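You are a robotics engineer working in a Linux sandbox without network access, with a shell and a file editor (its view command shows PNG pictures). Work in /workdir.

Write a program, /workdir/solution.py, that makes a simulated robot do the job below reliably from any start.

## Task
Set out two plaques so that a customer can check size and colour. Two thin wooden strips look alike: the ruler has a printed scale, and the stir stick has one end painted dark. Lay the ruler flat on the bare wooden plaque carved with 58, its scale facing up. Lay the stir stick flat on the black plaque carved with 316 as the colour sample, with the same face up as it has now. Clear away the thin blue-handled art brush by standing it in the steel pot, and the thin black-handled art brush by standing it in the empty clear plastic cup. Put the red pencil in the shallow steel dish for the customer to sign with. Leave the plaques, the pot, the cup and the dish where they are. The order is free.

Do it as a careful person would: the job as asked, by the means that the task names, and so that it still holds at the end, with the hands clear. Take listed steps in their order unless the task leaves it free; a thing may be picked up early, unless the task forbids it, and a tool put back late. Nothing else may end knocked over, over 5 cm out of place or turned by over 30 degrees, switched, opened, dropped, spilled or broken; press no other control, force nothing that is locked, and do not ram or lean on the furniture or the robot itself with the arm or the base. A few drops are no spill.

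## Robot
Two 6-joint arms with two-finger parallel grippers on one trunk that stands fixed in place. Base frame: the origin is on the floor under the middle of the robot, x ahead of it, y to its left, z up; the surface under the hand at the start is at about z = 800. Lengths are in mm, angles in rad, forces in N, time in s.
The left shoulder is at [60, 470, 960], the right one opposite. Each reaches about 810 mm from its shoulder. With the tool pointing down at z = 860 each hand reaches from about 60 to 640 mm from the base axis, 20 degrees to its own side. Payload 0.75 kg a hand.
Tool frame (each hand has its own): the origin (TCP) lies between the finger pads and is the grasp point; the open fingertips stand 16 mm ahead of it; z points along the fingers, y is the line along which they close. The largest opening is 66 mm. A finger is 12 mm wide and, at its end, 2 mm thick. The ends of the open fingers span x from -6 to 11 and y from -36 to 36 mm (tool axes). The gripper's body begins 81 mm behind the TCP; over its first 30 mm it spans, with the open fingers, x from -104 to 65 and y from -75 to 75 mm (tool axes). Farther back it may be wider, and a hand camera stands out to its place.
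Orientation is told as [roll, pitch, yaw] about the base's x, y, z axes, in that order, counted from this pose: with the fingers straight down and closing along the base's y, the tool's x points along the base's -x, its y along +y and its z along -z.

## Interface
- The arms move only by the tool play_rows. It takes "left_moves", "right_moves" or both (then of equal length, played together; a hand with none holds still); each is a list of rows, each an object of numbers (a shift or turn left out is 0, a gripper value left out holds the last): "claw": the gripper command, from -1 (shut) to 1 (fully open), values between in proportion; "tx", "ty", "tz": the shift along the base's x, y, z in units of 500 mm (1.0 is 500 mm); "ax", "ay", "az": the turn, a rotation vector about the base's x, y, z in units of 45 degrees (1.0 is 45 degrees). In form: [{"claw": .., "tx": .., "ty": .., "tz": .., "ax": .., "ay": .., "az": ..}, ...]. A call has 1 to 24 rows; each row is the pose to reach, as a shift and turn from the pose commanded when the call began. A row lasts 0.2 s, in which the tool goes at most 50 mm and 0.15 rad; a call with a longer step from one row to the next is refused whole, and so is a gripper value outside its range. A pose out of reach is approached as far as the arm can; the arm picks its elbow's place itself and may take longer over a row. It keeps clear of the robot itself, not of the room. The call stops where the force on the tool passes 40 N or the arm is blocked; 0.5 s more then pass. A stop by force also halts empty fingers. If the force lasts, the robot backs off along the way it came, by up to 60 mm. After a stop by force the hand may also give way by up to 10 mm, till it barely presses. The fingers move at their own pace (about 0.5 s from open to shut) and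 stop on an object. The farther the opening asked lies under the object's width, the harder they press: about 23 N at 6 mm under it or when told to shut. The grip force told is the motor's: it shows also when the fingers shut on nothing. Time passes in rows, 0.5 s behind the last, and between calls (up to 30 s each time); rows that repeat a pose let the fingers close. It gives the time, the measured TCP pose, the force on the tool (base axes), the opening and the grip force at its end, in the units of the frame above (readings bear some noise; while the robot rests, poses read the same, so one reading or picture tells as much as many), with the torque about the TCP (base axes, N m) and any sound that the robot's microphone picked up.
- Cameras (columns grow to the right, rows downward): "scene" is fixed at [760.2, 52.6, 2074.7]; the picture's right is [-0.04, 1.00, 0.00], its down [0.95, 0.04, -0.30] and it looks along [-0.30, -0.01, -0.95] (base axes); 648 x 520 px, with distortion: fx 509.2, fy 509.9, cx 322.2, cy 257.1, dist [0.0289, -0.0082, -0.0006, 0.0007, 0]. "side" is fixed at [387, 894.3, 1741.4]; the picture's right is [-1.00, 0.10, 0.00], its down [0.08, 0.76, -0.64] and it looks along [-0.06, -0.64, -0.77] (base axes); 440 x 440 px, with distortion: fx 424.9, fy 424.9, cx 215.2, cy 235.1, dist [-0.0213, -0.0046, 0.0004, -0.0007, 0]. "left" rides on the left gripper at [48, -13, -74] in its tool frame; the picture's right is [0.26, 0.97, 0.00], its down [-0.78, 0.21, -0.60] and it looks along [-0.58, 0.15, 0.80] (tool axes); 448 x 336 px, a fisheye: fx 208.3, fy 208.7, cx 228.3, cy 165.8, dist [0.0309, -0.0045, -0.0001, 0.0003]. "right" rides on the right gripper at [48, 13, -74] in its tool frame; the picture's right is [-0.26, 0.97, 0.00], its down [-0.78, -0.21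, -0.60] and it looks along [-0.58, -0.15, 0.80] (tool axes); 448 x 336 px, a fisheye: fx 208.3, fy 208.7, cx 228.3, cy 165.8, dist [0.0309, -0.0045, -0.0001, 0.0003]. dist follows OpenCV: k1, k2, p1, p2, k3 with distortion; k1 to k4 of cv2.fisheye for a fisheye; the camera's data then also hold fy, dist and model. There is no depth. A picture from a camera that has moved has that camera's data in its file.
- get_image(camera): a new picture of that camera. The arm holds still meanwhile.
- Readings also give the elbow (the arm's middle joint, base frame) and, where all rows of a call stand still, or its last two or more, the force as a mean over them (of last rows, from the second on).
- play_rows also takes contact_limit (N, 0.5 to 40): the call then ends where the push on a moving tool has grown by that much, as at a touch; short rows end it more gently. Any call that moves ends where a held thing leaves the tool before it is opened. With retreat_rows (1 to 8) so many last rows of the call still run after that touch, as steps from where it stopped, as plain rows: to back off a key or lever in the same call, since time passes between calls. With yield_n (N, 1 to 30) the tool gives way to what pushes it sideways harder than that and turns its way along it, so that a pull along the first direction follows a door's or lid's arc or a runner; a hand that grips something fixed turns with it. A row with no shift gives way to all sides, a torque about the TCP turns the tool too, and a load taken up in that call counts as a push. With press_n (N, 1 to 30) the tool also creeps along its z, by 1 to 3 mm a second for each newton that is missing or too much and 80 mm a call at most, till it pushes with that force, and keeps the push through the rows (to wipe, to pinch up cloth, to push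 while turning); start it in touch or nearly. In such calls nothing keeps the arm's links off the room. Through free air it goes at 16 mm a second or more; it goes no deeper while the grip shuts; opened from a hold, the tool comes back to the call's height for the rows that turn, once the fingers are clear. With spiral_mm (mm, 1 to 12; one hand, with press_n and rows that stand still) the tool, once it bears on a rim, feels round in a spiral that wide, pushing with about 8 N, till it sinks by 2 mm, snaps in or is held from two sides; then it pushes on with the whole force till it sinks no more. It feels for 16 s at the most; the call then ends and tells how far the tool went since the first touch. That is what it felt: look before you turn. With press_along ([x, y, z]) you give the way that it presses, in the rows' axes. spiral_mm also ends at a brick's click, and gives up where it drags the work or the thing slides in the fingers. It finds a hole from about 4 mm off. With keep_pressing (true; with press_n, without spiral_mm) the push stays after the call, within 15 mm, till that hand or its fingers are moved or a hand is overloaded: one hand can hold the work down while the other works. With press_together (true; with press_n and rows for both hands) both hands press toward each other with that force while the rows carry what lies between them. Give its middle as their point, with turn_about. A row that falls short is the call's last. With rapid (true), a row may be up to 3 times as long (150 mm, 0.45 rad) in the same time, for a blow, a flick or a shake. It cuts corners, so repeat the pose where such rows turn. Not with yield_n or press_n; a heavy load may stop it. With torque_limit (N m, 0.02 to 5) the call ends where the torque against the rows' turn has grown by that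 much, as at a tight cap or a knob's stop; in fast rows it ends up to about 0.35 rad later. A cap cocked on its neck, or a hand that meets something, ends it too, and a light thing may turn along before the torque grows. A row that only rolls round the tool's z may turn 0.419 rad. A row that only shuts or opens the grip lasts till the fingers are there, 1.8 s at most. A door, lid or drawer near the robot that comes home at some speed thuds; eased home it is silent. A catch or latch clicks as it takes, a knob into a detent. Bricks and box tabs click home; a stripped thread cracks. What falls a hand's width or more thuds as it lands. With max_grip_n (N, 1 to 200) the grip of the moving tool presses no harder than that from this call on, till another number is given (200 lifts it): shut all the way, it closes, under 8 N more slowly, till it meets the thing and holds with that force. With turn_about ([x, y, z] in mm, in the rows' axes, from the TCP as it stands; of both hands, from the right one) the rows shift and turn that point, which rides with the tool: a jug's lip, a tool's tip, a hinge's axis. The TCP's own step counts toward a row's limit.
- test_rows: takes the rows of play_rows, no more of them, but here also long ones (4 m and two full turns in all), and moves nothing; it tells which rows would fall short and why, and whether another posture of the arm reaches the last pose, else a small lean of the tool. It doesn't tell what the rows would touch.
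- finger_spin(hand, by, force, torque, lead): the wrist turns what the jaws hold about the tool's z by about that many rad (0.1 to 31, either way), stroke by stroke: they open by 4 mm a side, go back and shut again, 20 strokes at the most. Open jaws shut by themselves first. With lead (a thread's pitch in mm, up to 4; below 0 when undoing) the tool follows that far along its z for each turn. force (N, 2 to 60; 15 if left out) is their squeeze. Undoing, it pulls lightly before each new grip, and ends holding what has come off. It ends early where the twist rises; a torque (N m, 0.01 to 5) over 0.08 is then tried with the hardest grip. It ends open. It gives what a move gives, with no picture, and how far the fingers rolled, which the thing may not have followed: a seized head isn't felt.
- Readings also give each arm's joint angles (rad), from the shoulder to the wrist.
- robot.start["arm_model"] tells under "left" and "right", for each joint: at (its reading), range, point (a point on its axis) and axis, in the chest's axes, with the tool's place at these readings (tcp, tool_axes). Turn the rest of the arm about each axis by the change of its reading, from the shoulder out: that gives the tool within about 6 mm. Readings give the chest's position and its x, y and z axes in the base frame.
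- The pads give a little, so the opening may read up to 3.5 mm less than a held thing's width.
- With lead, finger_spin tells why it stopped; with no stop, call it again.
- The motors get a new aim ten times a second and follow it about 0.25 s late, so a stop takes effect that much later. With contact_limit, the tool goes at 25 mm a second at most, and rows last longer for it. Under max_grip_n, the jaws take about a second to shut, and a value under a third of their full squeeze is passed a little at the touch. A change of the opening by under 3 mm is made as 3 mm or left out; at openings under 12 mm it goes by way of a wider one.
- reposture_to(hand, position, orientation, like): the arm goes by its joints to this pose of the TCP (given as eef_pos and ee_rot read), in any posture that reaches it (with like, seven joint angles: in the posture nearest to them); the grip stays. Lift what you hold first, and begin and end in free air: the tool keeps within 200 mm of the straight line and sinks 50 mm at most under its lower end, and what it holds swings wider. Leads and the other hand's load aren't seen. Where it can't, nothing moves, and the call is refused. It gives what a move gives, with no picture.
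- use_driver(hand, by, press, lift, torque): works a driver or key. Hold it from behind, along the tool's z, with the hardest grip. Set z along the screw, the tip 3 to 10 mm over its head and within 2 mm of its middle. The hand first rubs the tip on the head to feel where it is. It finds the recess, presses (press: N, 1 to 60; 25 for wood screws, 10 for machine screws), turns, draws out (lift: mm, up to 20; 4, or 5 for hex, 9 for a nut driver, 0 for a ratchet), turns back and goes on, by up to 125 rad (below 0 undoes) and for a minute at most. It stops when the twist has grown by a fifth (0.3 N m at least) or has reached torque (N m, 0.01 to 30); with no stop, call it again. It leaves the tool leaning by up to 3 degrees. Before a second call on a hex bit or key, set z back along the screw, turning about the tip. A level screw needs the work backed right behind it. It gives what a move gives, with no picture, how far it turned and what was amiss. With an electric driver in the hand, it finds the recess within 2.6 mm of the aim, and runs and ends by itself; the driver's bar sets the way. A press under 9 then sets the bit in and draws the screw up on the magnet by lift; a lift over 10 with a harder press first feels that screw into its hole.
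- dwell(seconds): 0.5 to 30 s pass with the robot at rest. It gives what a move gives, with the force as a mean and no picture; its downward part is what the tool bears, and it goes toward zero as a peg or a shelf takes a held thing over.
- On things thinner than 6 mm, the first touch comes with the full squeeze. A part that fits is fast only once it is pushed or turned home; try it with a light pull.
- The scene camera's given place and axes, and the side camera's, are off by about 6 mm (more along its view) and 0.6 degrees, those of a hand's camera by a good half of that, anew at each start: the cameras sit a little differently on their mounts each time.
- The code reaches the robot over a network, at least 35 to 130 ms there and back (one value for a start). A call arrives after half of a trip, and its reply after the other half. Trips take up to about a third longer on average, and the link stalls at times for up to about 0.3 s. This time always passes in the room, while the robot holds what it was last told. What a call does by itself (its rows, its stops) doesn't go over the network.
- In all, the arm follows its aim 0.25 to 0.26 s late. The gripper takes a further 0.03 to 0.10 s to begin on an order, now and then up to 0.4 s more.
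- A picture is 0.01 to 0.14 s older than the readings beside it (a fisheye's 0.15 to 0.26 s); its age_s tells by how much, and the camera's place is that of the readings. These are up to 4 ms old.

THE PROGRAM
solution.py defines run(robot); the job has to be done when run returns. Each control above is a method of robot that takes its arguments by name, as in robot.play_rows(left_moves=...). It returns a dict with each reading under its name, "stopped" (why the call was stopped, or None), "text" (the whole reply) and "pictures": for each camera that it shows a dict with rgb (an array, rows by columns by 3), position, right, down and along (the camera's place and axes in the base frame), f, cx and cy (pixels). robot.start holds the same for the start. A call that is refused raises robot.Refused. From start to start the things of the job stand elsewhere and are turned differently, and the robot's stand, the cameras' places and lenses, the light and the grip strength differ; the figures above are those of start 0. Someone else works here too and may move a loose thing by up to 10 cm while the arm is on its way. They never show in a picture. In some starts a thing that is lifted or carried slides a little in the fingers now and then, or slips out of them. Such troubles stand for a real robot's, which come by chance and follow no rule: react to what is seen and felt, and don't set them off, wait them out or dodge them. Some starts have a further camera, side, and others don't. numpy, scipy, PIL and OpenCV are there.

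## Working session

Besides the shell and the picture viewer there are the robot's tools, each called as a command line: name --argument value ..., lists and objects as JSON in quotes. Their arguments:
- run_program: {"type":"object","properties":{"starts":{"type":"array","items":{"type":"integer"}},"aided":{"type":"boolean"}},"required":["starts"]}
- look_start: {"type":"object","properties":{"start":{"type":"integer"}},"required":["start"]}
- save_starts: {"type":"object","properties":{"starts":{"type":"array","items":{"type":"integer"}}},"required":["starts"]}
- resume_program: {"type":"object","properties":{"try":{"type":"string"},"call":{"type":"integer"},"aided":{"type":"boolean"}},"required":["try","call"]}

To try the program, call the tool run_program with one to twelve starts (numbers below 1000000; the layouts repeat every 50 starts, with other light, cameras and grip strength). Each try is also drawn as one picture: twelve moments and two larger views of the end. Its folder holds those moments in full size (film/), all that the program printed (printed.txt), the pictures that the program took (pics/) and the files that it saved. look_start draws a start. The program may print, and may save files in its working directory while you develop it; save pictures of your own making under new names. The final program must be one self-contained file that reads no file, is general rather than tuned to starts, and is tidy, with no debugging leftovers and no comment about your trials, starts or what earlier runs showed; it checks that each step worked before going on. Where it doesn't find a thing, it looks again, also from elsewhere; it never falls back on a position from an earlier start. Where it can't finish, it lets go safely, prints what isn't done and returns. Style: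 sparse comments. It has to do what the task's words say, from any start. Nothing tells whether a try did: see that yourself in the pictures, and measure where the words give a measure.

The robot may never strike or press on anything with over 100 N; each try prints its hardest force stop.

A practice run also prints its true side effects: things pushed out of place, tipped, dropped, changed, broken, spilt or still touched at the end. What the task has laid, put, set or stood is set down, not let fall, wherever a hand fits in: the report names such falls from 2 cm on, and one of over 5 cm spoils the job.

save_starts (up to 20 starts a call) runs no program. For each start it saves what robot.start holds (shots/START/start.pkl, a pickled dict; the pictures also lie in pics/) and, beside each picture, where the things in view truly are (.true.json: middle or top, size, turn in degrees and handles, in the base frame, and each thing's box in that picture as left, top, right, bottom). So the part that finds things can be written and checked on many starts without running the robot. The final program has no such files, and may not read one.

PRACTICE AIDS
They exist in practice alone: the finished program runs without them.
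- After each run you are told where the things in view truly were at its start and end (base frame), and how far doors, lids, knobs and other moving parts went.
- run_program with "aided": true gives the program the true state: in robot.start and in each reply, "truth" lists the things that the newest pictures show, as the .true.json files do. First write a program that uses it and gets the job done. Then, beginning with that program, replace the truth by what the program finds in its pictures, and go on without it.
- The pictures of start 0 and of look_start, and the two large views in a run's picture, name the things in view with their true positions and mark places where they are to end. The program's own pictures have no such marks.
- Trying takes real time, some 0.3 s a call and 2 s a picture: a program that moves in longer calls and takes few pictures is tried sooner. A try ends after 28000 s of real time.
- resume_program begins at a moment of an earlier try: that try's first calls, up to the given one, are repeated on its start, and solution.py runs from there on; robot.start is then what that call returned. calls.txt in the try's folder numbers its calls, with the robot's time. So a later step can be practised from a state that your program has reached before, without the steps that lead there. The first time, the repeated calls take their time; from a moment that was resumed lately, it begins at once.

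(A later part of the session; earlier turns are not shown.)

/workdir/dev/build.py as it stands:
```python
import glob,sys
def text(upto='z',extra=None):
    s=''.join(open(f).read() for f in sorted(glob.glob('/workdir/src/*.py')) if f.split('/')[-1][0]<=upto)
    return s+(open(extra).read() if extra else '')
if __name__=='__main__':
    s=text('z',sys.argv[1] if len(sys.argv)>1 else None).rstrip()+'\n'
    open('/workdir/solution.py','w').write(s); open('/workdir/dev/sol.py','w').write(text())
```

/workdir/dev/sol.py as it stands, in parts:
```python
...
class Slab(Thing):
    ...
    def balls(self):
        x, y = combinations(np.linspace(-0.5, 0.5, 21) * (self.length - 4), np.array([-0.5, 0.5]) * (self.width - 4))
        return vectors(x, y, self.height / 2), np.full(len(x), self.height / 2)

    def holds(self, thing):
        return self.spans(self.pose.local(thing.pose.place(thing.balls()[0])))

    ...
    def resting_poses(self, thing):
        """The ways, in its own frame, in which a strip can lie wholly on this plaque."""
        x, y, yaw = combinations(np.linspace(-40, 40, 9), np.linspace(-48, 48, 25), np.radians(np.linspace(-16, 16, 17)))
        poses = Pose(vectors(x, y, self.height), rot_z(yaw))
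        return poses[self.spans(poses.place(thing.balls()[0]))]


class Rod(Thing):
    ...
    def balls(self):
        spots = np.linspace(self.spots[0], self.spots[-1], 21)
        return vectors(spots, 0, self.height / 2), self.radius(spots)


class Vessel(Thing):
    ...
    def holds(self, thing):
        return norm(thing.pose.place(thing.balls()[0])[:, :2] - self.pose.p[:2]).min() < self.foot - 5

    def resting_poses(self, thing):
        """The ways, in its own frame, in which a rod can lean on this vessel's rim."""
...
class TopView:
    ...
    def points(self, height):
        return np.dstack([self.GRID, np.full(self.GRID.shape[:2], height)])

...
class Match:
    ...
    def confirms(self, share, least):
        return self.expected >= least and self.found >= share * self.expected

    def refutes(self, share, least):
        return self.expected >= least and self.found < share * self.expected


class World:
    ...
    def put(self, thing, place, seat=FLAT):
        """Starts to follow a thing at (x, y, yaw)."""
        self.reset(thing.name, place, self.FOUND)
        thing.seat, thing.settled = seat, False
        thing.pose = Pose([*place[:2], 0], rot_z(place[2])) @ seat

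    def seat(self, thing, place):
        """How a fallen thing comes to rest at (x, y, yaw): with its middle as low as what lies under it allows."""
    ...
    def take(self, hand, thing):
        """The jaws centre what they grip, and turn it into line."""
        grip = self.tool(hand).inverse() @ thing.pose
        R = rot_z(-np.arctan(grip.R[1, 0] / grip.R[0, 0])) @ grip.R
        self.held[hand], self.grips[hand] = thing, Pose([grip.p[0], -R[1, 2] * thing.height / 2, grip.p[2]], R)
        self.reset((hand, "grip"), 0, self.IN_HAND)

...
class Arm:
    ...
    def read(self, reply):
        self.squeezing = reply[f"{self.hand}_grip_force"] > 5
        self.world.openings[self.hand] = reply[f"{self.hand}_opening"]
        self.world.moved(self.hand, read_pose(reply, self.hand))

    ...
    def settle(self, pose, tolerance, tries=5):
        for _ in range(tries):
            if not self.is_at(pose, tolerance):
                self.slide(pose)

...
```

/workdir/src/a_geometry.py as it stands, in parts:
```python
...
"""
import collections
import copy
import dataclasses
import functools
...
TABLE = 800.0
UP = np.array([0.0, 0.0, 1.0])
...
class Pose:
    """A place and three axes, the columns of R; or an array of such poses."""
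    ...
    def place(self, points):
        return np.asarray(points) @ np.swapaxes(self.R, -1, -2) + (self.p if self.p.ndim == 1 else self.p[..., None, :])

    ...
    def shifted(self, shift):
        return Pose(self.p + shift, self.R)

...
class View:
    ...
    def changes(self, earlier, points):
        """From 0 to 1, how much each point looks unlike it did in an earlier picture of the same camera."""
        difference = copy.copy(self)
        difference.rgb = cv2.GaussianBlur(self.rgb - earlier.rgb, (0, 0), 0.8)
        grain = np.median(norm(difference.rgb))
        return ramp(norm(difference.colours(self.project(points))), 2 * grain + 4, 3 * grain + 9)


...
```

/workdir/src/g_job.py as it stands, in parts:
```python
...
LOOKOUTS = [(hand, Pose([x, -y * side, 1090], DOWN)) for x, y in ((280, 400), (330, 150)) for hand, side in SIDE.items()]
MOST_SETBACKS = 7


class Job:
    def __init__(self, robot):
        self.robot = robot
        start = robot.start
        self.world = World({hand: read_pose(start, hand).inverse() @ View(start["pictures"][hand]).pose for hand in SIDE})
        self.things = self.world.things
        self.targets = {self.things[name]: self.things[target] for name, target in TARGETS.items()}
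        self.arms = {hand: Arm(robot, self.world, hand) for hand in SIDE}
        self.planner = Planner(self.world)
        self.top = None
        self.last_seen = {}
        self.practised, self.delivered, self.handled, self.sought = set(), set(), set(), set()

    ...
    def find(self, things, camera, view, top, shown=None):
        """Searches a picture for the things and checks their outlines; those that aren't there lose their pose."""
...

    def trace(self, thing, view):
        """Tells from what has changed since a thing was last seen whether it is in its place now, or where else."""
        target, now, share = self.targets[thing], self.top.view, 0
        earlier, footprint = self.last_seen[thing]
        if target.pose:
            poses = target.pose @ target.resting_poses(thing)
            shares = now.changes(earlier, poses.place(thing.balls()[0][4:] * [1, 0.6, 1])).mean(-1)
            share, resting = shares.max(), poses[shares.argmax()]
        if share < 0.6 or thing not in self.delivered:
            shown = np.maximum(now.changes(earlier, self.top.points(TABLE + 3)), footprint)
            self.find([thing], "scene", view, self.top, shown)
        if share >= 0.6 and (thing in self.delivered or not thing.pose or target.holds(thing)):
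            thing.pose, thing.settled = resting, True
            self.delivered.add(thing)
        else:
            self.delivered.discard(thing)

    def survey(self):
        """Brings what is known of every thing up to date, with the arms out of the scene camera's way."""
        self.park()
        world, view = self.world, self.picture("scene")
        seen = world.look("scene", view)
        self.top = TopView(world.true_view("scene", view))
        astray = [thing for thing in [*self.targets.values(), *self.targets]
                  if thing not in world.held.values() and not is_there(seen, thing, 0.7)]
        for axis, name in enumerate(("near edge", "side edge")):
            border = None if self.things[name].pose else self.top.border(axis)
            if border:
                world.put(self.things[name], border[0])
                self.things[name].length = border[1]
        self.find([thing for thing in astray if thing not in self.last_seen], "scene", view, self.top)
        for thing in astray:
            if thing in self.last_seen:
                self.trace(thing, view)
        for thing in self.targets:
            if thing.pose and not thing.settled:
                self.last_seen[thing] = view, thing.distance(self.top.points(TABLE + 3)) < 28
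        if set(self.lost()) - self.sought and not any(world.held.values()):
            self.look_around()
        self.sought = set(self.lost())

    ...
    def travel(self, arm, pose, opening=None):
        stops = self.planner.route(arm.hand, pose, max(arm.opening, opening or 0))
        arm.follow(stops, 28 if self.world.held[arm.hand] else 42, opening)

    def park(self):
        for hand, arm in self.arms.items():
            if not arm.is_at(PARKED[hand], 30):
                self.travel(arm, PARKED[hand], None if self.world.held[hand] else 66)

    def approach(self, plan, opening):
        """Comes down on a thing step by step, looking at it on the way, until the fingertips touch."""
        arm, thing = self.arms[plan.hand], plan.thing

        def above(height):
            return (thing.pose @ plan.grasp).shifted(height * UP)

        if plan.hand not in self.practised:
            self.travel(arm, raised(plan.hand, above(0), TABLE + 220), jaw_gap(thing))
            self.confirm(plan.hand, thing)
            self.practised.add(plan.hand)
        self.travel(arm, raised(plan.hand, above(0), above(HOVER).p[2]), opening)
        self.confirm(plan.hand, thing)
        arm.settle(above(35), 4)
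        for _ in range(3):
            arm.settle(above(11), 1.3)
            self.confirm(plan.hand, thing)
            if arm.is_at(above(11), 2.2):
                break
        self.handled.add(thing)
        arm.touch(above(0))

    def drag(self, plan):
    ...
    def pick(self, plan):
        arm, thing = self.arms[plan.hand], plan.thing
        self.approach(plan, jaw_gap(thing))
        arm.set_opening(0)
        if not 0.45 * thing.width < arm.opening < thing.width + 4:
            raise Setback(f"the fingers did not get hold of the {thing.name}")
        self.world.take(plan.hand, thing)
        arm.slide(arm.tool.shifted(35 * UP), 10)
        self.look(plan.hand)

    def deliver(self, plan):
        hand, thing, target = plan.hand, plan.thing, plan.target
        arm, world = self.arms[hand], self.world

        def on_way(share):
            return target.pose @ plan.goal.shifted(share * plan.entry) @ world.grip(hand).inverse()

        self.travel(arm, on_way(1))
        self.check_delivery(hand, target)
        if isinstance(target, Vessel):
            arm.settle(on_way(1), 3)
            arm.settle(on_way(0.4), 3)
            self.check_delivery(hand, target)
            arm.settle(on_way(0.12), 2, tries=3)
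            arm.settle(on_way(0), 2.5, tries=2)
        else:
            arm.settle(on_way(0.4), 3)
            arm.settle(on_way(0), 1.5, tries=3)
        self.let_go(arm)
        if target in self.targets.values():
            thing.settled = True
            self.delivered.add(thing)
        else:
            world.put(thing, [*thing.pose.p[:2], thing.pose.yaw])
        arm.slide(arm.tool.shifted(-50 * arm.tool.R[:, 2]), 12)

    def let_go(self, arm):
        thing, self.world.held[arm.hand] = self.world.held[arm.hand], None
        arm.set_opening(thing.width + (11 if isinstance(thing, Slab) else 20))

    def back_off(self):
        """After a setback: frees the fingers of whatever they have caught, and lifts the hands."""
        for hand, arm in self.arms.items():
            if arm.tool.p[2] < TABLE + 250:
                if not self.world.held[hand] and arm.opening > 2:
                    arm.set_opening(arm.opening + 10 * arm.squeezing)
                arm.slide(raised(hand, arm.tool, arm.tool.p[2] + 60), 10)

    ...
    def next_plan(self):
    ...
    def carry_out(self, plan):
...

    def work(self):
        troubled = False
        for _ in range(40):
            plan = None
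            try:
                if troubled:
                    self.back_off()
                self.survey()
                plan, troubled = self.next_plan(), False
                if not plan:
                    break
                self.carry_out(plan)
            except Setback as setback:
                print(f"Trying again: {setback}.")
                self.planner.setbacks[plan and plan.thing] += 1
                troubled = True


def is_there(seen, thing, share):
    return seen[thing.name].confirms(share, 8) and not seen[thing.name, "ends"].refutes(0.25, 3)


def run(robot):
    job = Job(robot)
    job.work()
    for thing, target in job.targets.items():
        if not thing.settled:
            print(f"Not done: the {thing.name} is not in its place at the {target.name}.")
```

View /workdir/runs/008_start10/film.png

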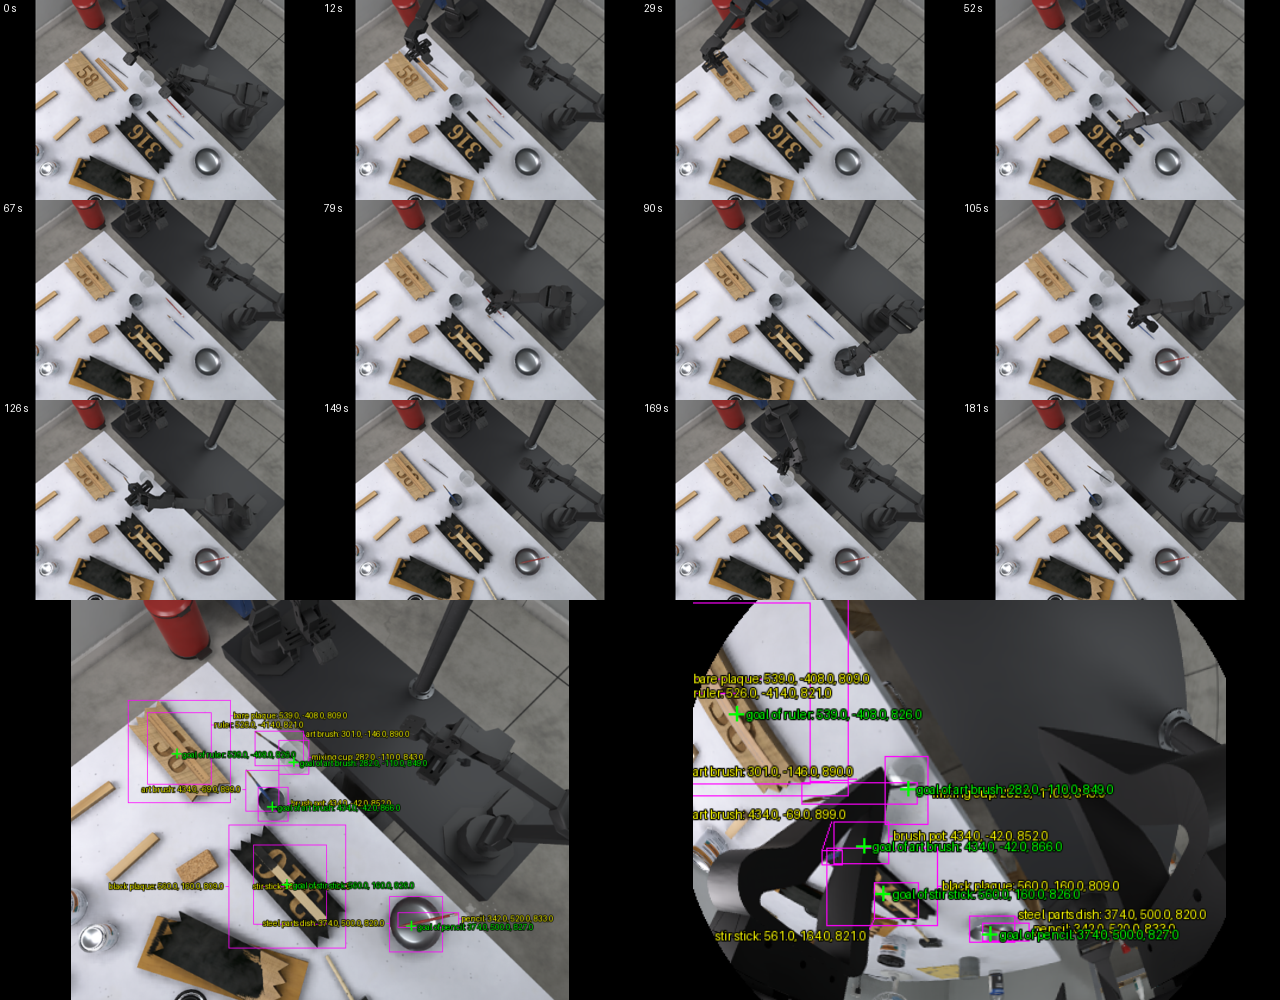

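```bash
cd /workdir; python - <<'E'
import re
p='src/g_job.py'; s=open(p).read()
old=s[s.index("    def trace(self, thing, view):"):s.index("    def survey(self):")]
new='''    def trace(self, thing, view):
        """Tells from what has changed since a thing was last seen whether it is in its place now, or where else."""
        target, now, share = self.targets[thing], self.top.view, 0
        earlier, footprint = self.last_seen[thing]
        if target.pose:
            poses = target.pose @ target.resting_poses(thing)
            shares = now.changes(earlier, poses.place(thing.balls()[0][4:] * [1, 0.6, 1])).mean(-1)
            share, resting = shares.max(), poses[shares.argmax()]
        if share < 0.6 or not thing.settled:
            shown = np.maximum(now.changes(earlier, self.top.points(TABLE + 3)), footprint)
            self.find([thing], "scene", view, self.top, shown)
        if share < 0.6 or thing.pose and not thing.settled and not target.holds(thing):
            self.in_place.discard(thing)
            return
        self.in_place.add(thing)
        if thing.settled or isinstance(thing, Rod) or self.planner.setbacks[thing] > 3:
            thing.pose, thing.settled = resting, True
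        elif not thing.pose:
            # A strip that fell onto its plaque is taken up again and laid down properly.
            self.world.put(thing, [*resting.p[:2], resting.yaw], Pose(resting.p * UP, np.eye(3)))

'''
s=s.replace(old,new)
s=s.replace("self.practised, self.delivered, self.handled, self.sought = set(), set(), set(), set()","self.practised, self.in_place, self.handled, self.sought = set(), set(), set(), set()")
s=s.replace("        self.last_seen = {}\n","        self.last_seen, self.taken_at = {}, {}\n")
s=s.replace("            if thing.pose and not thing.settled:\n                self.last_seen","            if thing.pose and not thing.settled and thing.seat.p[2] < TABLE + 1:\n                self.last_seen")
s=s.replace("""            thing.settled = True
            self.delivered.add(thing)
""","""            thing.settled = True
""")
s=s.replace("""        self.handled.add(thing)
        arm.touch""","""        self.handled.add(thing)
        self.in_place.discard(thing)
        arm.touch""")
s=s.replace("""        self.world.take(plan.hand, thing)
""","""        self.world.take(plan.hand, thing)
        self.taken_at[plan.hand] = arm.tool
""")
old=s[s.index("    def work(self):"):]
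new='''    def work(self):
        for _ in range(MOST_ROUNDS):
            plan = None
            try:
                self.survey()
                plan = self.next_plan()
                if not plan:
                    break
                self.carry_out(plan)
            except (Setback, np.linalg.LinAlgError) as setback:
                print(f"Trying again: {setback}.")
                self.planner.setbacks[plan and plan.thing] += 1
                with contextlib.suppress(Setback):
                    self.back_off()

    def wind_up(self):
        """Lays what a hand still holds back where it was taken from, and clears the hands away."""
        for hand, arm in self.arms.items():
            if self.world.held[hand]:
                with contextlib.suppress(Setback):
                    self.travel(arm, self.taken_at[hand].shifted(35 * UP))
                    arm.settle(self.taken_at[hand].shifted(3 * UP), 2)
                    self.let_go(arm)
        with contextlib.suppress(Setback):
            self.back_off()
            self.park()


def is_there(seen, thing, share):
    return seen[thing.name].confirms(share, 8) and not seen[thing.name, "ends"].refutes(0.25, 3)


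def run(robot):
    job = Job(robot)
    job.work()
    job.wind_up()
    for thing, target in job.targets.items():
        if thing not in job.in_place:
            print(f"Not done: the {thing.name} is not in its place at the {target.name}.")
'''
s=s.replace(old,new)
s=s.replace("MOST_SETBACKS = 7\n","MOST_SETBACKS, MOST_ROUNDS = 7, 40\n")
open(p,'w').write(s)
p='src/a_geometry.py'; s=open(p).read()
s=s.replace("import collections\n","import collections\nimport contextlib\n")
open(p,'w').write(s)
E
cd dev; python build.py trace.py; python -c "import sol"
```

```text
(no output)
```

run_program --starts '[10,13,14,15,16,17]' --aided true

```text
start 10: the program ran to its end; ended at 230 s after 166 calls; force stops 0; side effects: none; picture: runs/009_start10/film.png
truly, at the start (base frame, mm): ruler middle [420.0, -320.0, 801.0], turned -90.0 degrees; bare plaque middle [539.0, -408.0, 809.0], turned 88.0 degrees; stir stick middle [420.0, 190.0, 802.0], turned -90.0 degrees; black plaque middle [560.0, 160.0, 809.0], turned -90.0 degrees; art brush middle [338.0, 251.0, 805.0], turned -86.0 degrees; brush pot middle [434.0, -42.0, 852.0], turned 13.0 degrees; art brush middle [373.0, -335.0, 805.0], turned -81.0 degrees; mixing cup middle [282.0, -110.0, 843.0], turned 163.0 degrees; pencil middle [276.0, 138.0, 804.0], turned -92.0 degrees; steel parts dish middle [374.0, 500.0, 820.0], turned 135.0 degrees
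truly, at the end (base frame, mm): ruler middle [538.0, -420.0, 821.0], turned -92.0 degrees; bare plaque middle [539.0, -408.0, 809.0], turned 88.0 degrees; stir stick middle [561.0, 164.0, 821.0], turned -91.0 degrees; black plaque middle [561.0, 160.0, 809.0], turned -90.0 degrees; art brush middle [434.0, -69.0, 899.0], turned -89.0 degrees; brush pot middle [434.0, -42.0, 852.0], turned 13.0 degrees; art brush middle [293.0, -149.0, 890.0], turned -71.0 degrees; mixing cup middle [282.0, -109.0, 843.0], turned 163.0 degrees; pencil middle [343.0, 516.0, 833.0], turned -30.0 degrees; steel parts dish middle [374.0, 500.0, 820.0], turned 135.0 degrees
Trying again: the stir stick slipped out of the fingers.
Trying again: the pencil is not where it was.

start 13: the program ran to its end; ended at 243 s after 167 calls; force stops 0; side effects: none; picture: runs/009_start13/film.png
truly, at the start (base frame, mm): ruler middle [420.0, -420.0, 801.0], turned -90.0 degrees; bare plaque middle [624.0, -457.0, 809.0], turned -96.0 degrees; stir stick middle [420.0, 90.0, 802.0], turned -90.0 degrees; black plaque middle [560.0, 60.0, 809.0], turned -90.0 degrees; art brush middle [356.0, 114.0, 805.0], turned 100.0 degrees; brush pot middle [471.0, -209.0, 852.0], turned -117.0 degrees; art brush middle [304.0, -413.0, 805.0], turned -67.0 degrees; mixing cup middle [315.0, -234.0, 843.0], turned 99.0 degrees; pencil middle [273.0, -71.0, 804.0], turned 83.0 degrees; steel parts dish middle [480.0, 412.0, 820.0], turned 175.0 degrees
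truly, at the end (base frame, mm): ruler middle [623.0, -453.0, 821.0], turned -96.0 degrees; bare plaque middle [624.0, -457.0, 809.0], turned -96.0 degrees; stir stick middle [551.0, 82.0, 821.0], turned -90.0 degrees; black plaque middle [560.0, 60.0, 809.0], turned -90.0 degrees; art brush middle [491.0, -227.0, 899.0], turned -42.0 degrees; brush pot middle [471.0, -209.0, 852.0], turned -117.0 degrees; art brush middle [316.0, -275.0, 890.0], turned -88.0 degrees; mixing cup middle [315.0, -233.0, 843.0], turned 99.0 degrees; pencil middle [454.0, 435.0, 833.0], turned 135.0 degrees; steel parts dish middle [480.0, 412.0, 820.0], turned 175.0 degrees
Trying again: the ruler is not where it was.

start 14: the program ran to its end; ended at 188 s after 127 calls; force stops 0; side effects: none; picture: runs/009_start14/film.png
truly, at the start (base frame, mm): ruler middle [420.0, -320.0, 801.0], turned -90.0 degrees; bare plaque middle [554.0, -323.0, 809.0], turned 100.0 degrees; stir stick middle [379.0, 218.0, 802.0], turned 93.0 degrees; black plaque middle [554.0, 133.0, 809.0], turned -91.0 degrees; art brush middle [340.0, 280.0, 805.0], turned -90.0 degrees; brush pot middle [378.0, -18.0, 852.0], turned 176.0 degrees; art brush middle [339.0, -382.0, 805.0], turned 112.0 degrees; mixing cup middle [307.0, -158.0, 843.0], turned -59.0 degrees; pencil middle [302.0, 170.0, 804.0], turned -78.0 degrees; steel parts dish middle [468.0, 468.0, 820.0], turned 172.0 degrees
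truly, at the end (base frame, mm): ruler middle [554.0, -315.0, 821.0], turned -80.0 degrees; bare plaque middle [554.0, -323.0, 809.0], turned 100.0 degrees; stir stick middle [556.0, 143.0, 821.0], turned -91.0 degrees; black plaque middle [554.0, 133.0, 809.0], turned -91.0 degrees; art brush middle [370.0, -43.0, 899.0], turned -106.0 degrees; brush pot middle [378.0, -18.0, 852.0], turned 176.0 degrees; art brush middle [266.0, -155.0, 890.0], turned 175.0 degrees; mixing cup middle [307.0, -158.0, 843.0], turned -59.0 degrees; pencil middle [435.0, 488.0, 833.0], turned -31.0 degrees; steel parts dish middle [468.0, 468.0, 820.0], turned 172.0 degrees

start 15: the program ran to its end; ended at 214 s after 148 calls; force stops 0; side effects: none; picture: runs/009_start15/film.png
truly, at the start (base frame, mm): ruler middle [445.0, -435.0, 801.0], turned -83.0 degrees; bare plaque middle [560.0, -400.0, 809.0], turned -90.0 degrees; stir stick middle [420.0, 90.0, 802.0], turned -90.0 degrees; black plaque middle [560.0, 61.0, 809.0], turned -90.0 degrees; art brush middle [319.0, 258.0, 805.0], turned 0.0 degrees; brush pot middle [422.0, -127.0, 852.0], turned 79.0 degrees; art brush middle [320.0, -408.0, 805.0], turned 64.0 degrees; mixing cup middle [289.0, -210.0, 843.0], turned 36.0 degrees; pencil middle [334.0, 23.0, 804.0], turned -69.0 degrees; steel parts dish middle [472.0, 500.0, 820.0], turned 111.0 degrees
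truly, at the end (base frame, mm): ruler middle [558.0, -399.0, 821.0], turned -90.0 degrees; bare plaque middle [560.0, -400.0, 809.0], turned -90.0 degrees; stir stick middle [547.0, 82.0, 821.0], turned -90.0 degrees; black plaque middle [560.0, 61.0, 809.0], turned -90.0 degrees; art brush middle [446.0, -138.0, 899.0], turned -25.0 degrees; brush pot middle [422.0, -127.0, 852.0], turned 79.0 degrees; art brush middle [248.0, -212.0, 891.0], turned -180.0 degrees; mixing cup middle [290.0, -210.0, 843.0], turned 36.0 degrees; pencil middle [433.0, 502.0, 833.0], turned -1.0 degrees; steel parts dish middle [472.0, 500.0, 820.0], turned 111.0 degrees
Trying again: the black brush is not where it was.

start 16: the program ran to its end; ended at 218 s after 143 calls; force stops 2, the hardest at 40 N; side effects: none; picture: runs/009_start16/film.png
truly, at the start (base frame, mm): ruler middle [377.0, -378.0, 801.0], turned -89.0 degrees; bare plaque middle [514.0, -384.0, 809.0], turned 94.0 degrees; stir stick middle [392.0, 126.0, 802.0], turned 95.0 degrees; black plaque middle [510.0, 111.0, 809.0], turned -90.0 degrees; art brush middle [222.0, 259.0, 805.0], turned 89.0 degrees; brush pot middle [400.0, -110.0, 852.0], turned -90.0 degrees; art brush middle [302.0, -449.0, 805.0], turned 106.0 degrees; mixing cup middle [264.0, -130.0, 843.0], turned 129.0 degrees; pencil middle [265.0, 38.0, 804.0], turned -139.0 degrees; steel parts dish middle [310.0, 477.0, 820.0], turned -83.0 degrees
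truly, at the end (base frame, mm): ruler middle [377.0, -378.0, 801.0], turned -89.0 degrees; bare plaque middle [514.0, -384.0, 809.0], turned 94.0 degrees; stir stick middle [510.0, 115.0, 821.0], turned 90.0 degrees; black plaque middle [510.0, 111.0, 809.0], turned -90.0 degrees; art brush middle [400.0, -136.0, 899.0], turned -90.0 degrees; brush pot middle [400.0, -110.0, 852.0], turned -90.0 degrees; art brush middle [226.0, -143.0, 891.0], turned -165.0 degrees; mixing cup middle [265.0, -129.0, 843.0], turned 129.0 degrees; pencil middle [277.0, 496.0, 833.0], turned -30.0 degrees; steel parts dish middle [310.0, 477.0, 820.0], turned -83.0 degrees
Trying again: the right arm was stopped: stopped in row 2 (right hand): the force on the tool passed its limit at 40 N (the readings are from after the stop); the commanded pose is now the measured one.
Trying again: the right arm was stopped: stopped in row 2 (right hand): the force on the tool passed its limit at 40 N (the readings are from after the stop); the commanded pose is now the measured one.
Not done: the ruler is not in its place at the bare plaque.

start 17: the program ran to its end; ended at 308 s after 208 calls; force stops 0; side effects: none; picture: runs/009_start17/film.png
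truly, at the start (base frame, mm): ruler middle [445.0, -355.0, 801.0], turned -92.0 degrees; bare plaque middle [645.0, -325.0, 809.0], turned -97.0 degrees; stir stick middle [438.0, 200.0, 802.0], turned -93.0 degrees; black plaque middle [560.0, 160.0, 809.0], turned -90.0 degrees; art brush middle [326.0, 322.0, 805.0], turned 94.0 degrees; brush pot middle [434.0, -49.0, 852.0], turned 82.0 degrees; art brush middle [376.0, -480.0, 805.0], turned 89.0 degrees; mixing cup middle [277.0, -150.0, 843.0], turned -6.0 degrees; pencil middle [350.0, 90.0, 804.0], turned 62.0 degrees; steel parts dish middle [476.0, 554.0, 820.0], turned 175.0 degrees
truly, at the end (base frame, mm): ruler middle [636.0, -325.0, 821.0], turned -96.0 degrees; bare plaque middle [645.0, -325.0, 809.0], turned -97.0 degrees; stir stick middle [560.0, 167.0, 821.0], turned -90.0 degrees; black plaque middle [560.0, 160.0, 809.0], turned -90.0 degrees; art brush middle [458.0, -59.0, 899.0], turned -20.0 degrees; brush pot middle [434.0, -49.0, 852.0], turned 82.0 degrees; art brush middle [236.0, -146.0, 890.0], turned 175.0 degrees; mixing cup middle [277.0, -150.0, 843.0], turned -6.0 degrees; pencil middle [455.0, 587.0, 834.0], turned 120.0 degrees; steel parts dish middle [476.0, 554.0, 820.0], turned 175.0 degrees
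Trying again: the ruler is not where it was.
Trying again: the stir stick slipped out of the fingers.
Trying again: the fingers did not get hold of the stir stick.
Trying again: the fingers did not get hold of the stir stick.
```

```bash
cd /workdir/runs; sed -n 1,60p 009_start16/log.txt | cut -c1-250
```

```text
[1]  move l  [ 105.  225. 1100.] err [ 0.5 -1.7  4.4] [ 0.3  1.2 -0.1] F [2.9, -10.9, 6.0] o 65.9 t 3.0
[2]  move r  [ 105. -225. 1100.] err [ 0.5 -0.1  1.6] [0.  1.  0.2] F [0.6, 10.5, 6.9] o 65.9 t 6.0
[3] look scene  
[3] FOUND {'bare plaque': [0.93, 510.95, -398.86, 1.62], 'black plaque': [0.97, 505.41, 105.25, 1.57], 'ruler': [1.0, 865.22, -295.31, 0.0], 'stir stick': [0.99, 391.07, 116.49, 1.68], 'pencil': [0.99, 262.62, 29.96, 3.87], 'blue brush': [0.89, 220.8
[3] FOUND dish [0.9, 310.0, 472.5, 0.0]
[3] FOUND pot [0.93, 397.5, -120.0, 0.0]
[3] FOUND cup [0.79, 262.5, -140.0, 0.0]
[3] look scene all:479/543 ruler:42/63 e:5/5 stirsti:57/57 e:8/8 barepla:41/52 blackpl:57/57 bluebru:40/40 e:9/9 blackbr:38/38 e:9/9 pencil:25/25 e:6/6 pot:20/23 cup:37/42 dish:40/43 nearedg:51/74 sideedg:31/31 
[3] SURVEY ruler [487.  86.] stir st [-1. -9.] bare pl [ -2. -15.] black p [-1. -6.] blue br [-0. -7.] black b [-4. -9.] pencil [-2. -9.] pot [-3. -9.] cup [-2. -9.] dish [ 1. -8.] shares
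[3] PICK stir stick>black plaque left cost 1 spot 15 pitch 0 flip 0 goal [ 0.  0. 24.]
[5]  move l  [ 390.  136. 1020.] err [-5.5  0.5 -3.8] [ 2.5 -1.3 -0.2] F [-12.7, 11.7, -4.3] o 42.8 t 15.6
[6] look left all:230/249 stirsti:66/66 e:4/4 blackpl:46/47 bluebru:22/25 e:2/5 pencil:29/40 e:3/6 dish:34/37 nearedg:33/33  dl [-2.9 -4.6  2.6][0.5 1.4 2. ]
[7]  move l  [388. 137. 916.] err [-1.6  2.2  1.8] [-0.4 -0.2  0.5] F [2.1, -2.4, 5.8] o 42.8 t 17.3
[8] look left all:175/192 stirsti:65/72 e:4/4 blackpl:31/31 bluebru:6/9 e:0/3 pencil:30/34 e:0/3 dish:18/22 nearedg:25/25  dl [-1.  -1.9  0.2][ 0.2 -0.3  0. ]
[9]  move l  [387. 136. 851.] err [ 1.5 -0.8 -0.8] [-0.1  0.2  0.6] F [0.6, -2.1, 5.0] o 42.8 t 19.5
[10]  move l  [387. 136. 827.] err [ 0.5  2.2 -0.2] [ 0.2 -0.2 -0.2] F [2.2, -1.6, 5.4] o 42.8 t 20.6
[11]  move l  [387. 136. 827.] err [-0.6  0.9 -1.3] [ 0.1  0.1 -0. ] F [-9.3, 10.1, 2.1] o 42.8 t 21.6
[12] look left all:84/98 stirsti:67/67 e:4/4 blackpl:0/10 pencil:8/12 e:0/3 nearedg:8/8  dl [ 0.5 -0.8 -1.3][0.1 0.1 0.1]
[13]  move l P [386. 135. 815.] err [ 2.  -0.   2.4] [-0.3 -0.3  0.3] F [7.3, -6.3, 11.7] o 42.8 t 23.3
[15]  jaws 0 -> 25.9 33.2 [386.7 134.6 817.2] 
[16]  move l  [387. 135. 852.] err [-0.4 -0.2 -4. ] [0.1 0.3 0. ] F [-0.2, 0.8, -8.3] o 25.9 t 27.5
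[17] look left all:68/84 stirsti:40/40 e:4/4 blackpl:0/12 bluebru:3/3 e:3/3 pencil:15/19 e:0/3 nearedg:10/10  dl [0.6 0.2 0.2][-0.  0.  0.] grip [-0.4 -0.  -0.8][0.1 0.7 0.1] est-true [-4.7 -8.2  1.7] tilt -1/0 yaw 94/95.0
[17] DELIVER stir stick>black plaque left cost 1 spot 15 pitch 1 flip 0 goal [ 0.  0. 24.]
[18]  move l  [509. 123. 875.] err [-0.2 -0.9  0.7] [-0.3  0.1 -0.5] F [-17.9, 14.3, -1.7] o 25.9 t 29.6
[19] look left all:70/77 stirsti:39/40 e:4/4 blackpl:31/31 bluebru:0/5 nearedg:0/1  dl [ 3.1  0.6 -1.6][-0.  -0.1  0.1] grip [ 0.3  0.  -0.6][0.  0.5 0. ] est-true [-0.9 -8.7  0.3] tilt -0/7 yaw 89/90.0
[20] look scene all:377/437 ruler:42/63 e:5/5 barepla:41/52 blackpl:38/38 bluebru:17/17 e:3/3 blackbr:38/38 e:9/9 pencil:25/25 e:6/6 pot:20/23 cup:36/42 dish:40/43 nearedg:49/65 sideedg:31/31 
[21]  move l  [508. 124. 855.] err [0.  2.5 0. ] [ 0.1 -0.1  0.2] F [3.9, -2.5, 4.1] o 25.9 t 31.3
[22]  move l  [508. 124. 841.] err [1.1 1.7 0.7] [ 0.  -0.1  0.3] F [1.9, -1.1, 4.5] o 25.9 t 32.3
[23]  move l  [508. 124. 841.] err [-0.2  0.6 -3.8] [ 0.  -0.1  0.3] F [6.6, -3.6, 8.0] o 25.9 t 33.3
[24]  move l  [508. 124. 841.] err [-0.7  0.1 -2.3] [ 0.3  0.2 -0.7] F [-12.3, 11.3, -1.8] o 25.9 t 34.3
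[25]  jaws 38 -> 37.8 0.2 [507.8 123.3 841. ] 
[26]  move l  [502. 123. 891.] err [-0.  -5.3  5.4] [-0.5 -0.2 -0.5] F [19.3, -15.8, -0.7] o 37.8 t 38.0
[28]  move l  [ 105.  225. 1100.] err [-5.8  3.1  8.2] [-1.5  2.4 -0.6] F [3.4, -9.7, 4.4] o 65.9 t 44.4
[29] look scene all:423/487 ruler:42/63 e:5/5 barepla:42/52 blackpl:57/57 bluebru:40/40 e:9/9 blackbr:38/38 e:9/9 pencil:24/25 e:5/6 pot:20/23 cup:38/42 dish:40/43 nearedg:51/74 sideedg:31/31 
[29] FOUND {'ruler': [1.0, 865.22, -292.8, 0.0]}
[29] look scene all:423/487 ruler:42/63 e:5/5 barepla:43/52 blackpl:57/57 bluebru:40/40 e:9/9 blackbr:38/38 e:9/9 pencil:24/25 e:5/6 pot:20/23 cup:38/42 dish:40/43 nearedg:51/74 sideedg:31/31 
[29] SURVEY ruler [487.  88.] stir st* [ -4. -40.] bare pl [ -3. -15.] black p [-0. -6.] blue br [ 0. -6.] black b [-4. -6.] pencil [-2. -8.] pot [-2. -7.] cup [-2. -7.] dish [ 1. -6.] shares 0.00 0.91
[29] PICK pencil>dish left cost 0 spot -12 pitch 0 flip 0 goal [-30.5  30.5  36.6]
[30]  move l  [270.  36. 916.] err [-3.5  4.1 -8.5] [ 2.   0.5 -0.5] F [-6.9, 14.0, 0.5] o 25.9 t 48.3
[31] look left all:103/106 blackpl:13/13 bluebru:16/16 e:3/3 pencil:48/48 e:6/6 pot:0/3 nearedg:26/26  dl [-0.4  4.3 -0.1][0.3 0.5 0.2]
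[32]  move l  [268.  37. 851.] err [1.6 0.2 1. ] [ 0.3  0.  -0.2] F [1.9, -2.9, 4.2] o 25.9 t 50.1
[33]  move l  [268.  37. 827.] err [-1.3 -1.5  0.1] [-0.4  0.   0.2] F [1.5, -2.0, 4.6] o 25.9 t 51.2
[34]  move l  [268.  37. 827.] err [-2.2  1.6 -2. ] [ 0.5  0.5 -0.4] F [-4.7, 7.8, 3.0] o 25.9 t 52.2
[35]  move l  [268.  37. 827.] err [-0.2  1.1 -2.2] [ 0.4 -0.   0.4] F [-6.5, 10.5, 3.3] o 25.9 t 53.2
[36]  move l  [268.  37. 827.] err [ 0.2  0.2 -2. ] [ 0.1 -0.2  0. ] F [3.5, -6.8, -6.1] o 25.9 t 54.2
[37]  move l  [268.  37. 827.] err [-1.2 -0.4  1.4] [-0.3  0.2 -0.4] F [1.3, -4.6, -8.2] o 25.9 t 55.2
[38] look left all:58/65 bluebru:3/3 e:3/3 pencil:41/48 e:6/6 nearedg:14/14  dl [ 1.1  1.  -1. ][-0.2 -0.  -0.1]
[39]  move l P [267.  39. 815.] err [ 1.  -3.5  5.2] [-0.9  0.   0.1] F [2.2, -2.4, 5.0] o 25.9 t 57.2
[40]  move l P [267.  39. 810.] err [ 1.2 -4.2  5.9] [-1.  -0.1 -0. ] F [3.3, -7.0, 10.6] o 25.9 t 58.1
[42]  jaws 0 -> 5.8 33.0 [268.5  36.  817.6] 
[43]  move l  [269.  36. 853.] err [ 1.  -2.5  1.6] [-0.3 -0.1 -0.1] F [-0.3, 0.0, -9.8] o 5.8 t 62.3
[44] look left all:32/32 bluebru:7/7 e:3/3 pencil:17/17 e:3/3 nearedg:8/8  dl [-0.4  0.2  0.2][0. 0. 0.] grip [ 0.7  0.  -0.4][-0.1  0.5  0.1] est-true [-4.3 -5.6  0.9] tilt -0/5 yaw -139/-139.0
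[44] DELIVER pencil>dish left cost 0 spot -11 pitch 1 flip 0 goal [-37.3  21.5  36.6]
[45]  move l  [272. 492. 911.] err [1.6 2.2 4.7] [-0.3 -2.1  0.3] F [12.1, -0.2, -2.6] o 5.8 t 68.0
[46] look left all:92/102 bluebru:16/16 e:3/3 pencil:16/16 e:3/3 dish:24/24 nearedg:36/46  dl [ 0.5 -1.1  1. ][-0.5  0.1 -0.1] grip [ 0.6 -0.  -0.9][0.3 1.  0.1] est-true [ 2.7 -6.8  2.3] tilt -17/17 yaw -29/-29.0
[47] look scene all:374/432 ruler:42/63 e:5/5 barepla:41/52 blackpl:57/57 bluebru:40/40 e:9/9 blackbr:38/38 e:9/9 pot:20/23 cup:37/42 dish:24/24 nearedg:44/63 sideedg:31/31 
[48]  move l  [272. 492. 911.] err [-1.8 -0.2  0.8] [ 0.  -0.1 -0.4] F [0.5, 1.1, 6.4] o 5.8 t 69.6
[49]  move l  [272. 492. 877.] err [ 0.2 -0.3 -0.2] [-0.   0.  -0.4] F [0.5, -0.2, 6.7] o 5.8 t 70.8
[50] look left all:59/74 pencil:15/15 e:3/3 dish:18/20 nearedg:26/39  dl [-0.6  0.4 -0.3][-0.  -0.1  0.2] grip [ 0.4 -0.  -1.3][0.5 1.4 0. ] est-true [ 2.8 -6.6  1.9] tilt -19/18 yaw -30/-30.0
[51] look scene all:381/436 ruler:42/63 e:5/5 barepla:43/52 blackpl:57/57 bluebru:40/40 e:9/9 blackbr:38/38 e:9/9 pot:20/23 cup:38/42 dish:26/26 nearedg:46/65 sideedg:31/31 
```

```bash
cd /workdir/runs; for s in 10 13 15 17; do echo == $s; grep -E "PICK|DELIVER|DRAG|FOUND|SEAT|SETBACK|TEXT|cpu" 009_start$s/log.txt | tail -n +5 | cut -c1-160; done
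```

```text
== 10
[3] PICK ruler>bare plaque right cost 0 spot 0 pitch 0 flip 0 goal [ 0.   0.  21.5]
[17] DELIVER ruler>bare plaque right cost 0 spot -1 pitch -0 flip 0 goal [ 0.   0.  21.5]
[26] PICK stir stick>black plaque left cost 1 spot -15 pitch 0 flip 1 goal [ 0.  0. 24.]
[40] DELIVER stir stick>black plaque left cost 1 spot -15 pitch -0 flip 1 goal [ 0.  0. 24.]
[45] TEXT stopped in row 3 (left hand): the held thing left the tool; the commanded pose is now the measured one
[45] SETBACK the stir stick slipped out of the fingers
[49] FOUND {'stir stick': [0.62, 566.6, 162.52, 4.66]}
[49] SEAT stir stick 819.0 [0. 0. 0.]
[49] PICK stir stick>black plaque left cost 4 spot -15 pitch 7 flip 1 goal [ 0.  0. 24.]
[63] DELIVER stir stick>black plaque left cost 1 spot -14 pitch 8 flip 1 goal [ 0.  0. 24.]
[74] PICK pencil>dish left cost 0 spot -12 pitch 0 flip 0 goal [-37.3  21.5  36.6]
[79] SETBACK the pencil is not where it was
[83] FOUND {'pencil': [1.0, 298.05, 46.83, 4.66]}
[83] PICK pencil>dish left cost 0 spot -12 pitch 0 flip 0 goal [-37.3  21.5  36.6]
[94] DELIVER pencil>dish left cost 0 spot -14 pitch -0 flip 0 goal [-37.3  21.5  36.6]
[108] PICK blue brush>pot left cost 2 spot 45 pitch 0 flip 1 goal [ -0.  -29.9 108.6]
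[123] DELIVER blue brush>pot left cost 2 spot 46 pitch 0 flip 1 goal [ -0.  -29.9 108.6]
[141] PICK black brush>cup right cost 1 spot 45 pitch 0 flip 1 goal [ 23.1 -40.  101. ]
[152] DELIVER black brush>cup right cost 1 spot 45 pitch 0 flip 1 goal [ 23.1 -40.  101. ]
[166] cpu 15.537628321
== 13
[3] PICK ruler>bare plaque right cost 1 spot 0 pitch 0 flip 1 goal [ 0.   0.  24.4]
[11] SETBACK the ruler is not where it was
[16] FOUND {'ruler': [1.0, 424.68, -492.72, 1.57]}
[16] PICK ruler>bare plaque right cost 1 spot 0 pitch 0 flip 1 goal [ 0.   0.  24.4]
[28] DELIVER ruler>bare plaque right cost 1 spot 1 pitch 0 flip 1 goal [ 0.   0.  24.4]
[38] PICK stir stick>black plaque left cost 5 spot -15 pitch 7 flip 1 goal [20.  10.  26.5]
[59] DELIVER stir stick>black plaque left cost 3 spot -15 pitch 7 flip 1 goal [20.  10.  26.5]
[69] PICK pencil>dish left cost 1 spot 12 pitch -10 flip 1 goal [-30.5  30.5  36.6]
[81] DELIVER pencil>dish left cost 0 spot 12 pitch -9 flip 1 goal [-30.5  30.5  36.6]
[95] PICK blue brush>table left cost 13 spot -12 pitch 0 flip 0 goal [0. 0. 2.]
[108] DELIVER blue brush>table left cost 1 spot -13 pitch 0 flip 0 goal [0. 0. 2.]
[117] FOUND {'blue brush': [1.0, 321.36, 42.18, 4.71]}
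[117] SEAT blue brush 800.0 [0. 0. 0.]
[117] PICK blue brush>pot right cost 1 spot 45 pitch 0 flip 1 goal [ 21.2 -21.2 108.6]
[128] DELIVER blue brush>pot right cost 1 spot 46 pitch -0 flip 1 goal [ 21.2 -21.2 108.6]
[142] PICK black brush>cup right cost 1 spot 45 pitch 0 flip 1 goal [ -0.  -46.2 101. ]
[153] DELIVER black brush>cup right cost 1 spot 42 pitch -0 flip 1 goal [ -0.  -46.2 101. ]
[167] cpu 15.798561475
== 15
[3] PICK ruler>bare plaque right cost 1 spot 15 pitch 0 flip 0 goal [ 0.   0.  21.5]
[17] DELIVER ruler>bare plaque right cost 0 spot 14 pitch 0 flip 0 goal [ 0.   0.  21.5]
[27] PICK stir stick>black plaque left cost 5 spot -15 pitch 0 flip 1 goal [20.  10.  26.5]
[44] DELIVER stir stick>black plaque left cost 4 spot -14 pitch 0 flip 1 goal [20.  10.  26.5]
[55] PICK pencil>dish left cost 0 spot -12 pitch 0 flip 0 goal [-43.1   0.   36.6]
[66] DELIVER pencil>dish left cost 0 spot -12 pitch 1 flip 0 goal [-43.1   0.   36.6]
[79] PICK blue brush>pot left cost 10 spot 25 pitch 10 flip 1 goal [ 25.9 -15.  108.6]
[91] DELIVER blue brush>pot left cost 6 spot 24 pitch 10 flip 1 goal [ 25.9 -15.  108.6]
[111] PICK black brush>cup right cost 1 spot 45 pitch 0 flip 1 goal [-46.2   0.  101. ]
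[117] SETBACK the black brush is not where it was
[122] FOUND {'black brush': [0.92, 339.56, -451.44, 0.99]}
[122] PICK black brush>cup right cost 1 spot 45 pitch 0 flip 1 goal [-46.2   0.  101. ]
[134] DELIVER black brush>cup right cost 1 spot 45 pitch -0 flip 1 goal [-46.2   0.  101. ]
[148] cpu 13.680733985
== 17
[3] PICK ruler>bare plaque right cost 2 spot 0 pitch 0 flip 1 goal [ 0.  10.  27.3]
[15] SETBACK the ruler is not where it was
[20] FOUND {'ruler': [1.0, 512.49, -390.49, 1.57]}
[20] PICK ruler>bare plaque right cost 2 spot 0 pitch 0 flip 1 goal [ 0.  10.  27.3]
[32] DELIVER ruler>bare plaque right cost 2 spot -0 pitch -0 flip 1 goal [ 0.  10.  27.3]
[44] PICK stir stick>black plaque left cost 1 spot -15 pitch 0 flip 1 goal [ 0. 10. 24.]
[59] DELIVER stir stick>black plaque left cost 1 spot -16 pitch 0 flip 1 goal [ 0. 10. 24.]
[60] TEXT stopped in row 6 (left hand): the held thing left the tool; the commanded pose is now the measured one
[60] SETBACK the stir stick slipped out of the fingers
[64] FOUND {'stir stick': [0.63, 547.5, 169.98, 4.71]}
[64] SEAT stir stick 819.0 [0. 0. 0.]
[64] PICK stir stick>black plaque left cost 2 spot -15 pitch 0 flip 1 goal [ 0. 10. 24.]
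[75] SETBACK the fingers did not get hold of the stir stick
[79] PICK stir stick>black plaque left cost 3 spot -30 pitch 0 flip 0 goal [ 0.  0. 24.]
[93] SETBACK the fingers did not get hold of the stir stick
[96] PICK pencil>dish left cost 0 spot -12 pitch 0 flip 0 goal [-21.5  37.3  36.6]
[108] DELIVER pencil>dish left cost 0 spot -11 pitch 1 flip 0 goal [-21.5  37.3  36.6]
[122] PICK blue brush>pot left cost 2 spot 45 pitch 10 flip 1 goal [ 28.9  -7.7 108.6]
[137] DELIVER blue brush>pot left cost 2 spot 45 pitch 10 flip 1 goal [ 28.9  -7.7 108.6]
[155] PICK black brush>cup right cost 1 spot 45 pitch 0 flip 1 goal [-46.2   0.  101. ]
[169] DELIVER black brush>cup right cost 1 spot 46 pitch -1 flip 1 goal [-46.2   0.  101. ]
[183] PICK stir stick>black plaque left cost 4 spot -15 pitch 7 flip 1 goal [ 0.  0. 24.]
[198] DELIVER stir stick>black plaque left cost 1 spot -14 pitch 8 flip 1 goal [ 0.  0. 24.]
[208] cpu 16.93501071
```

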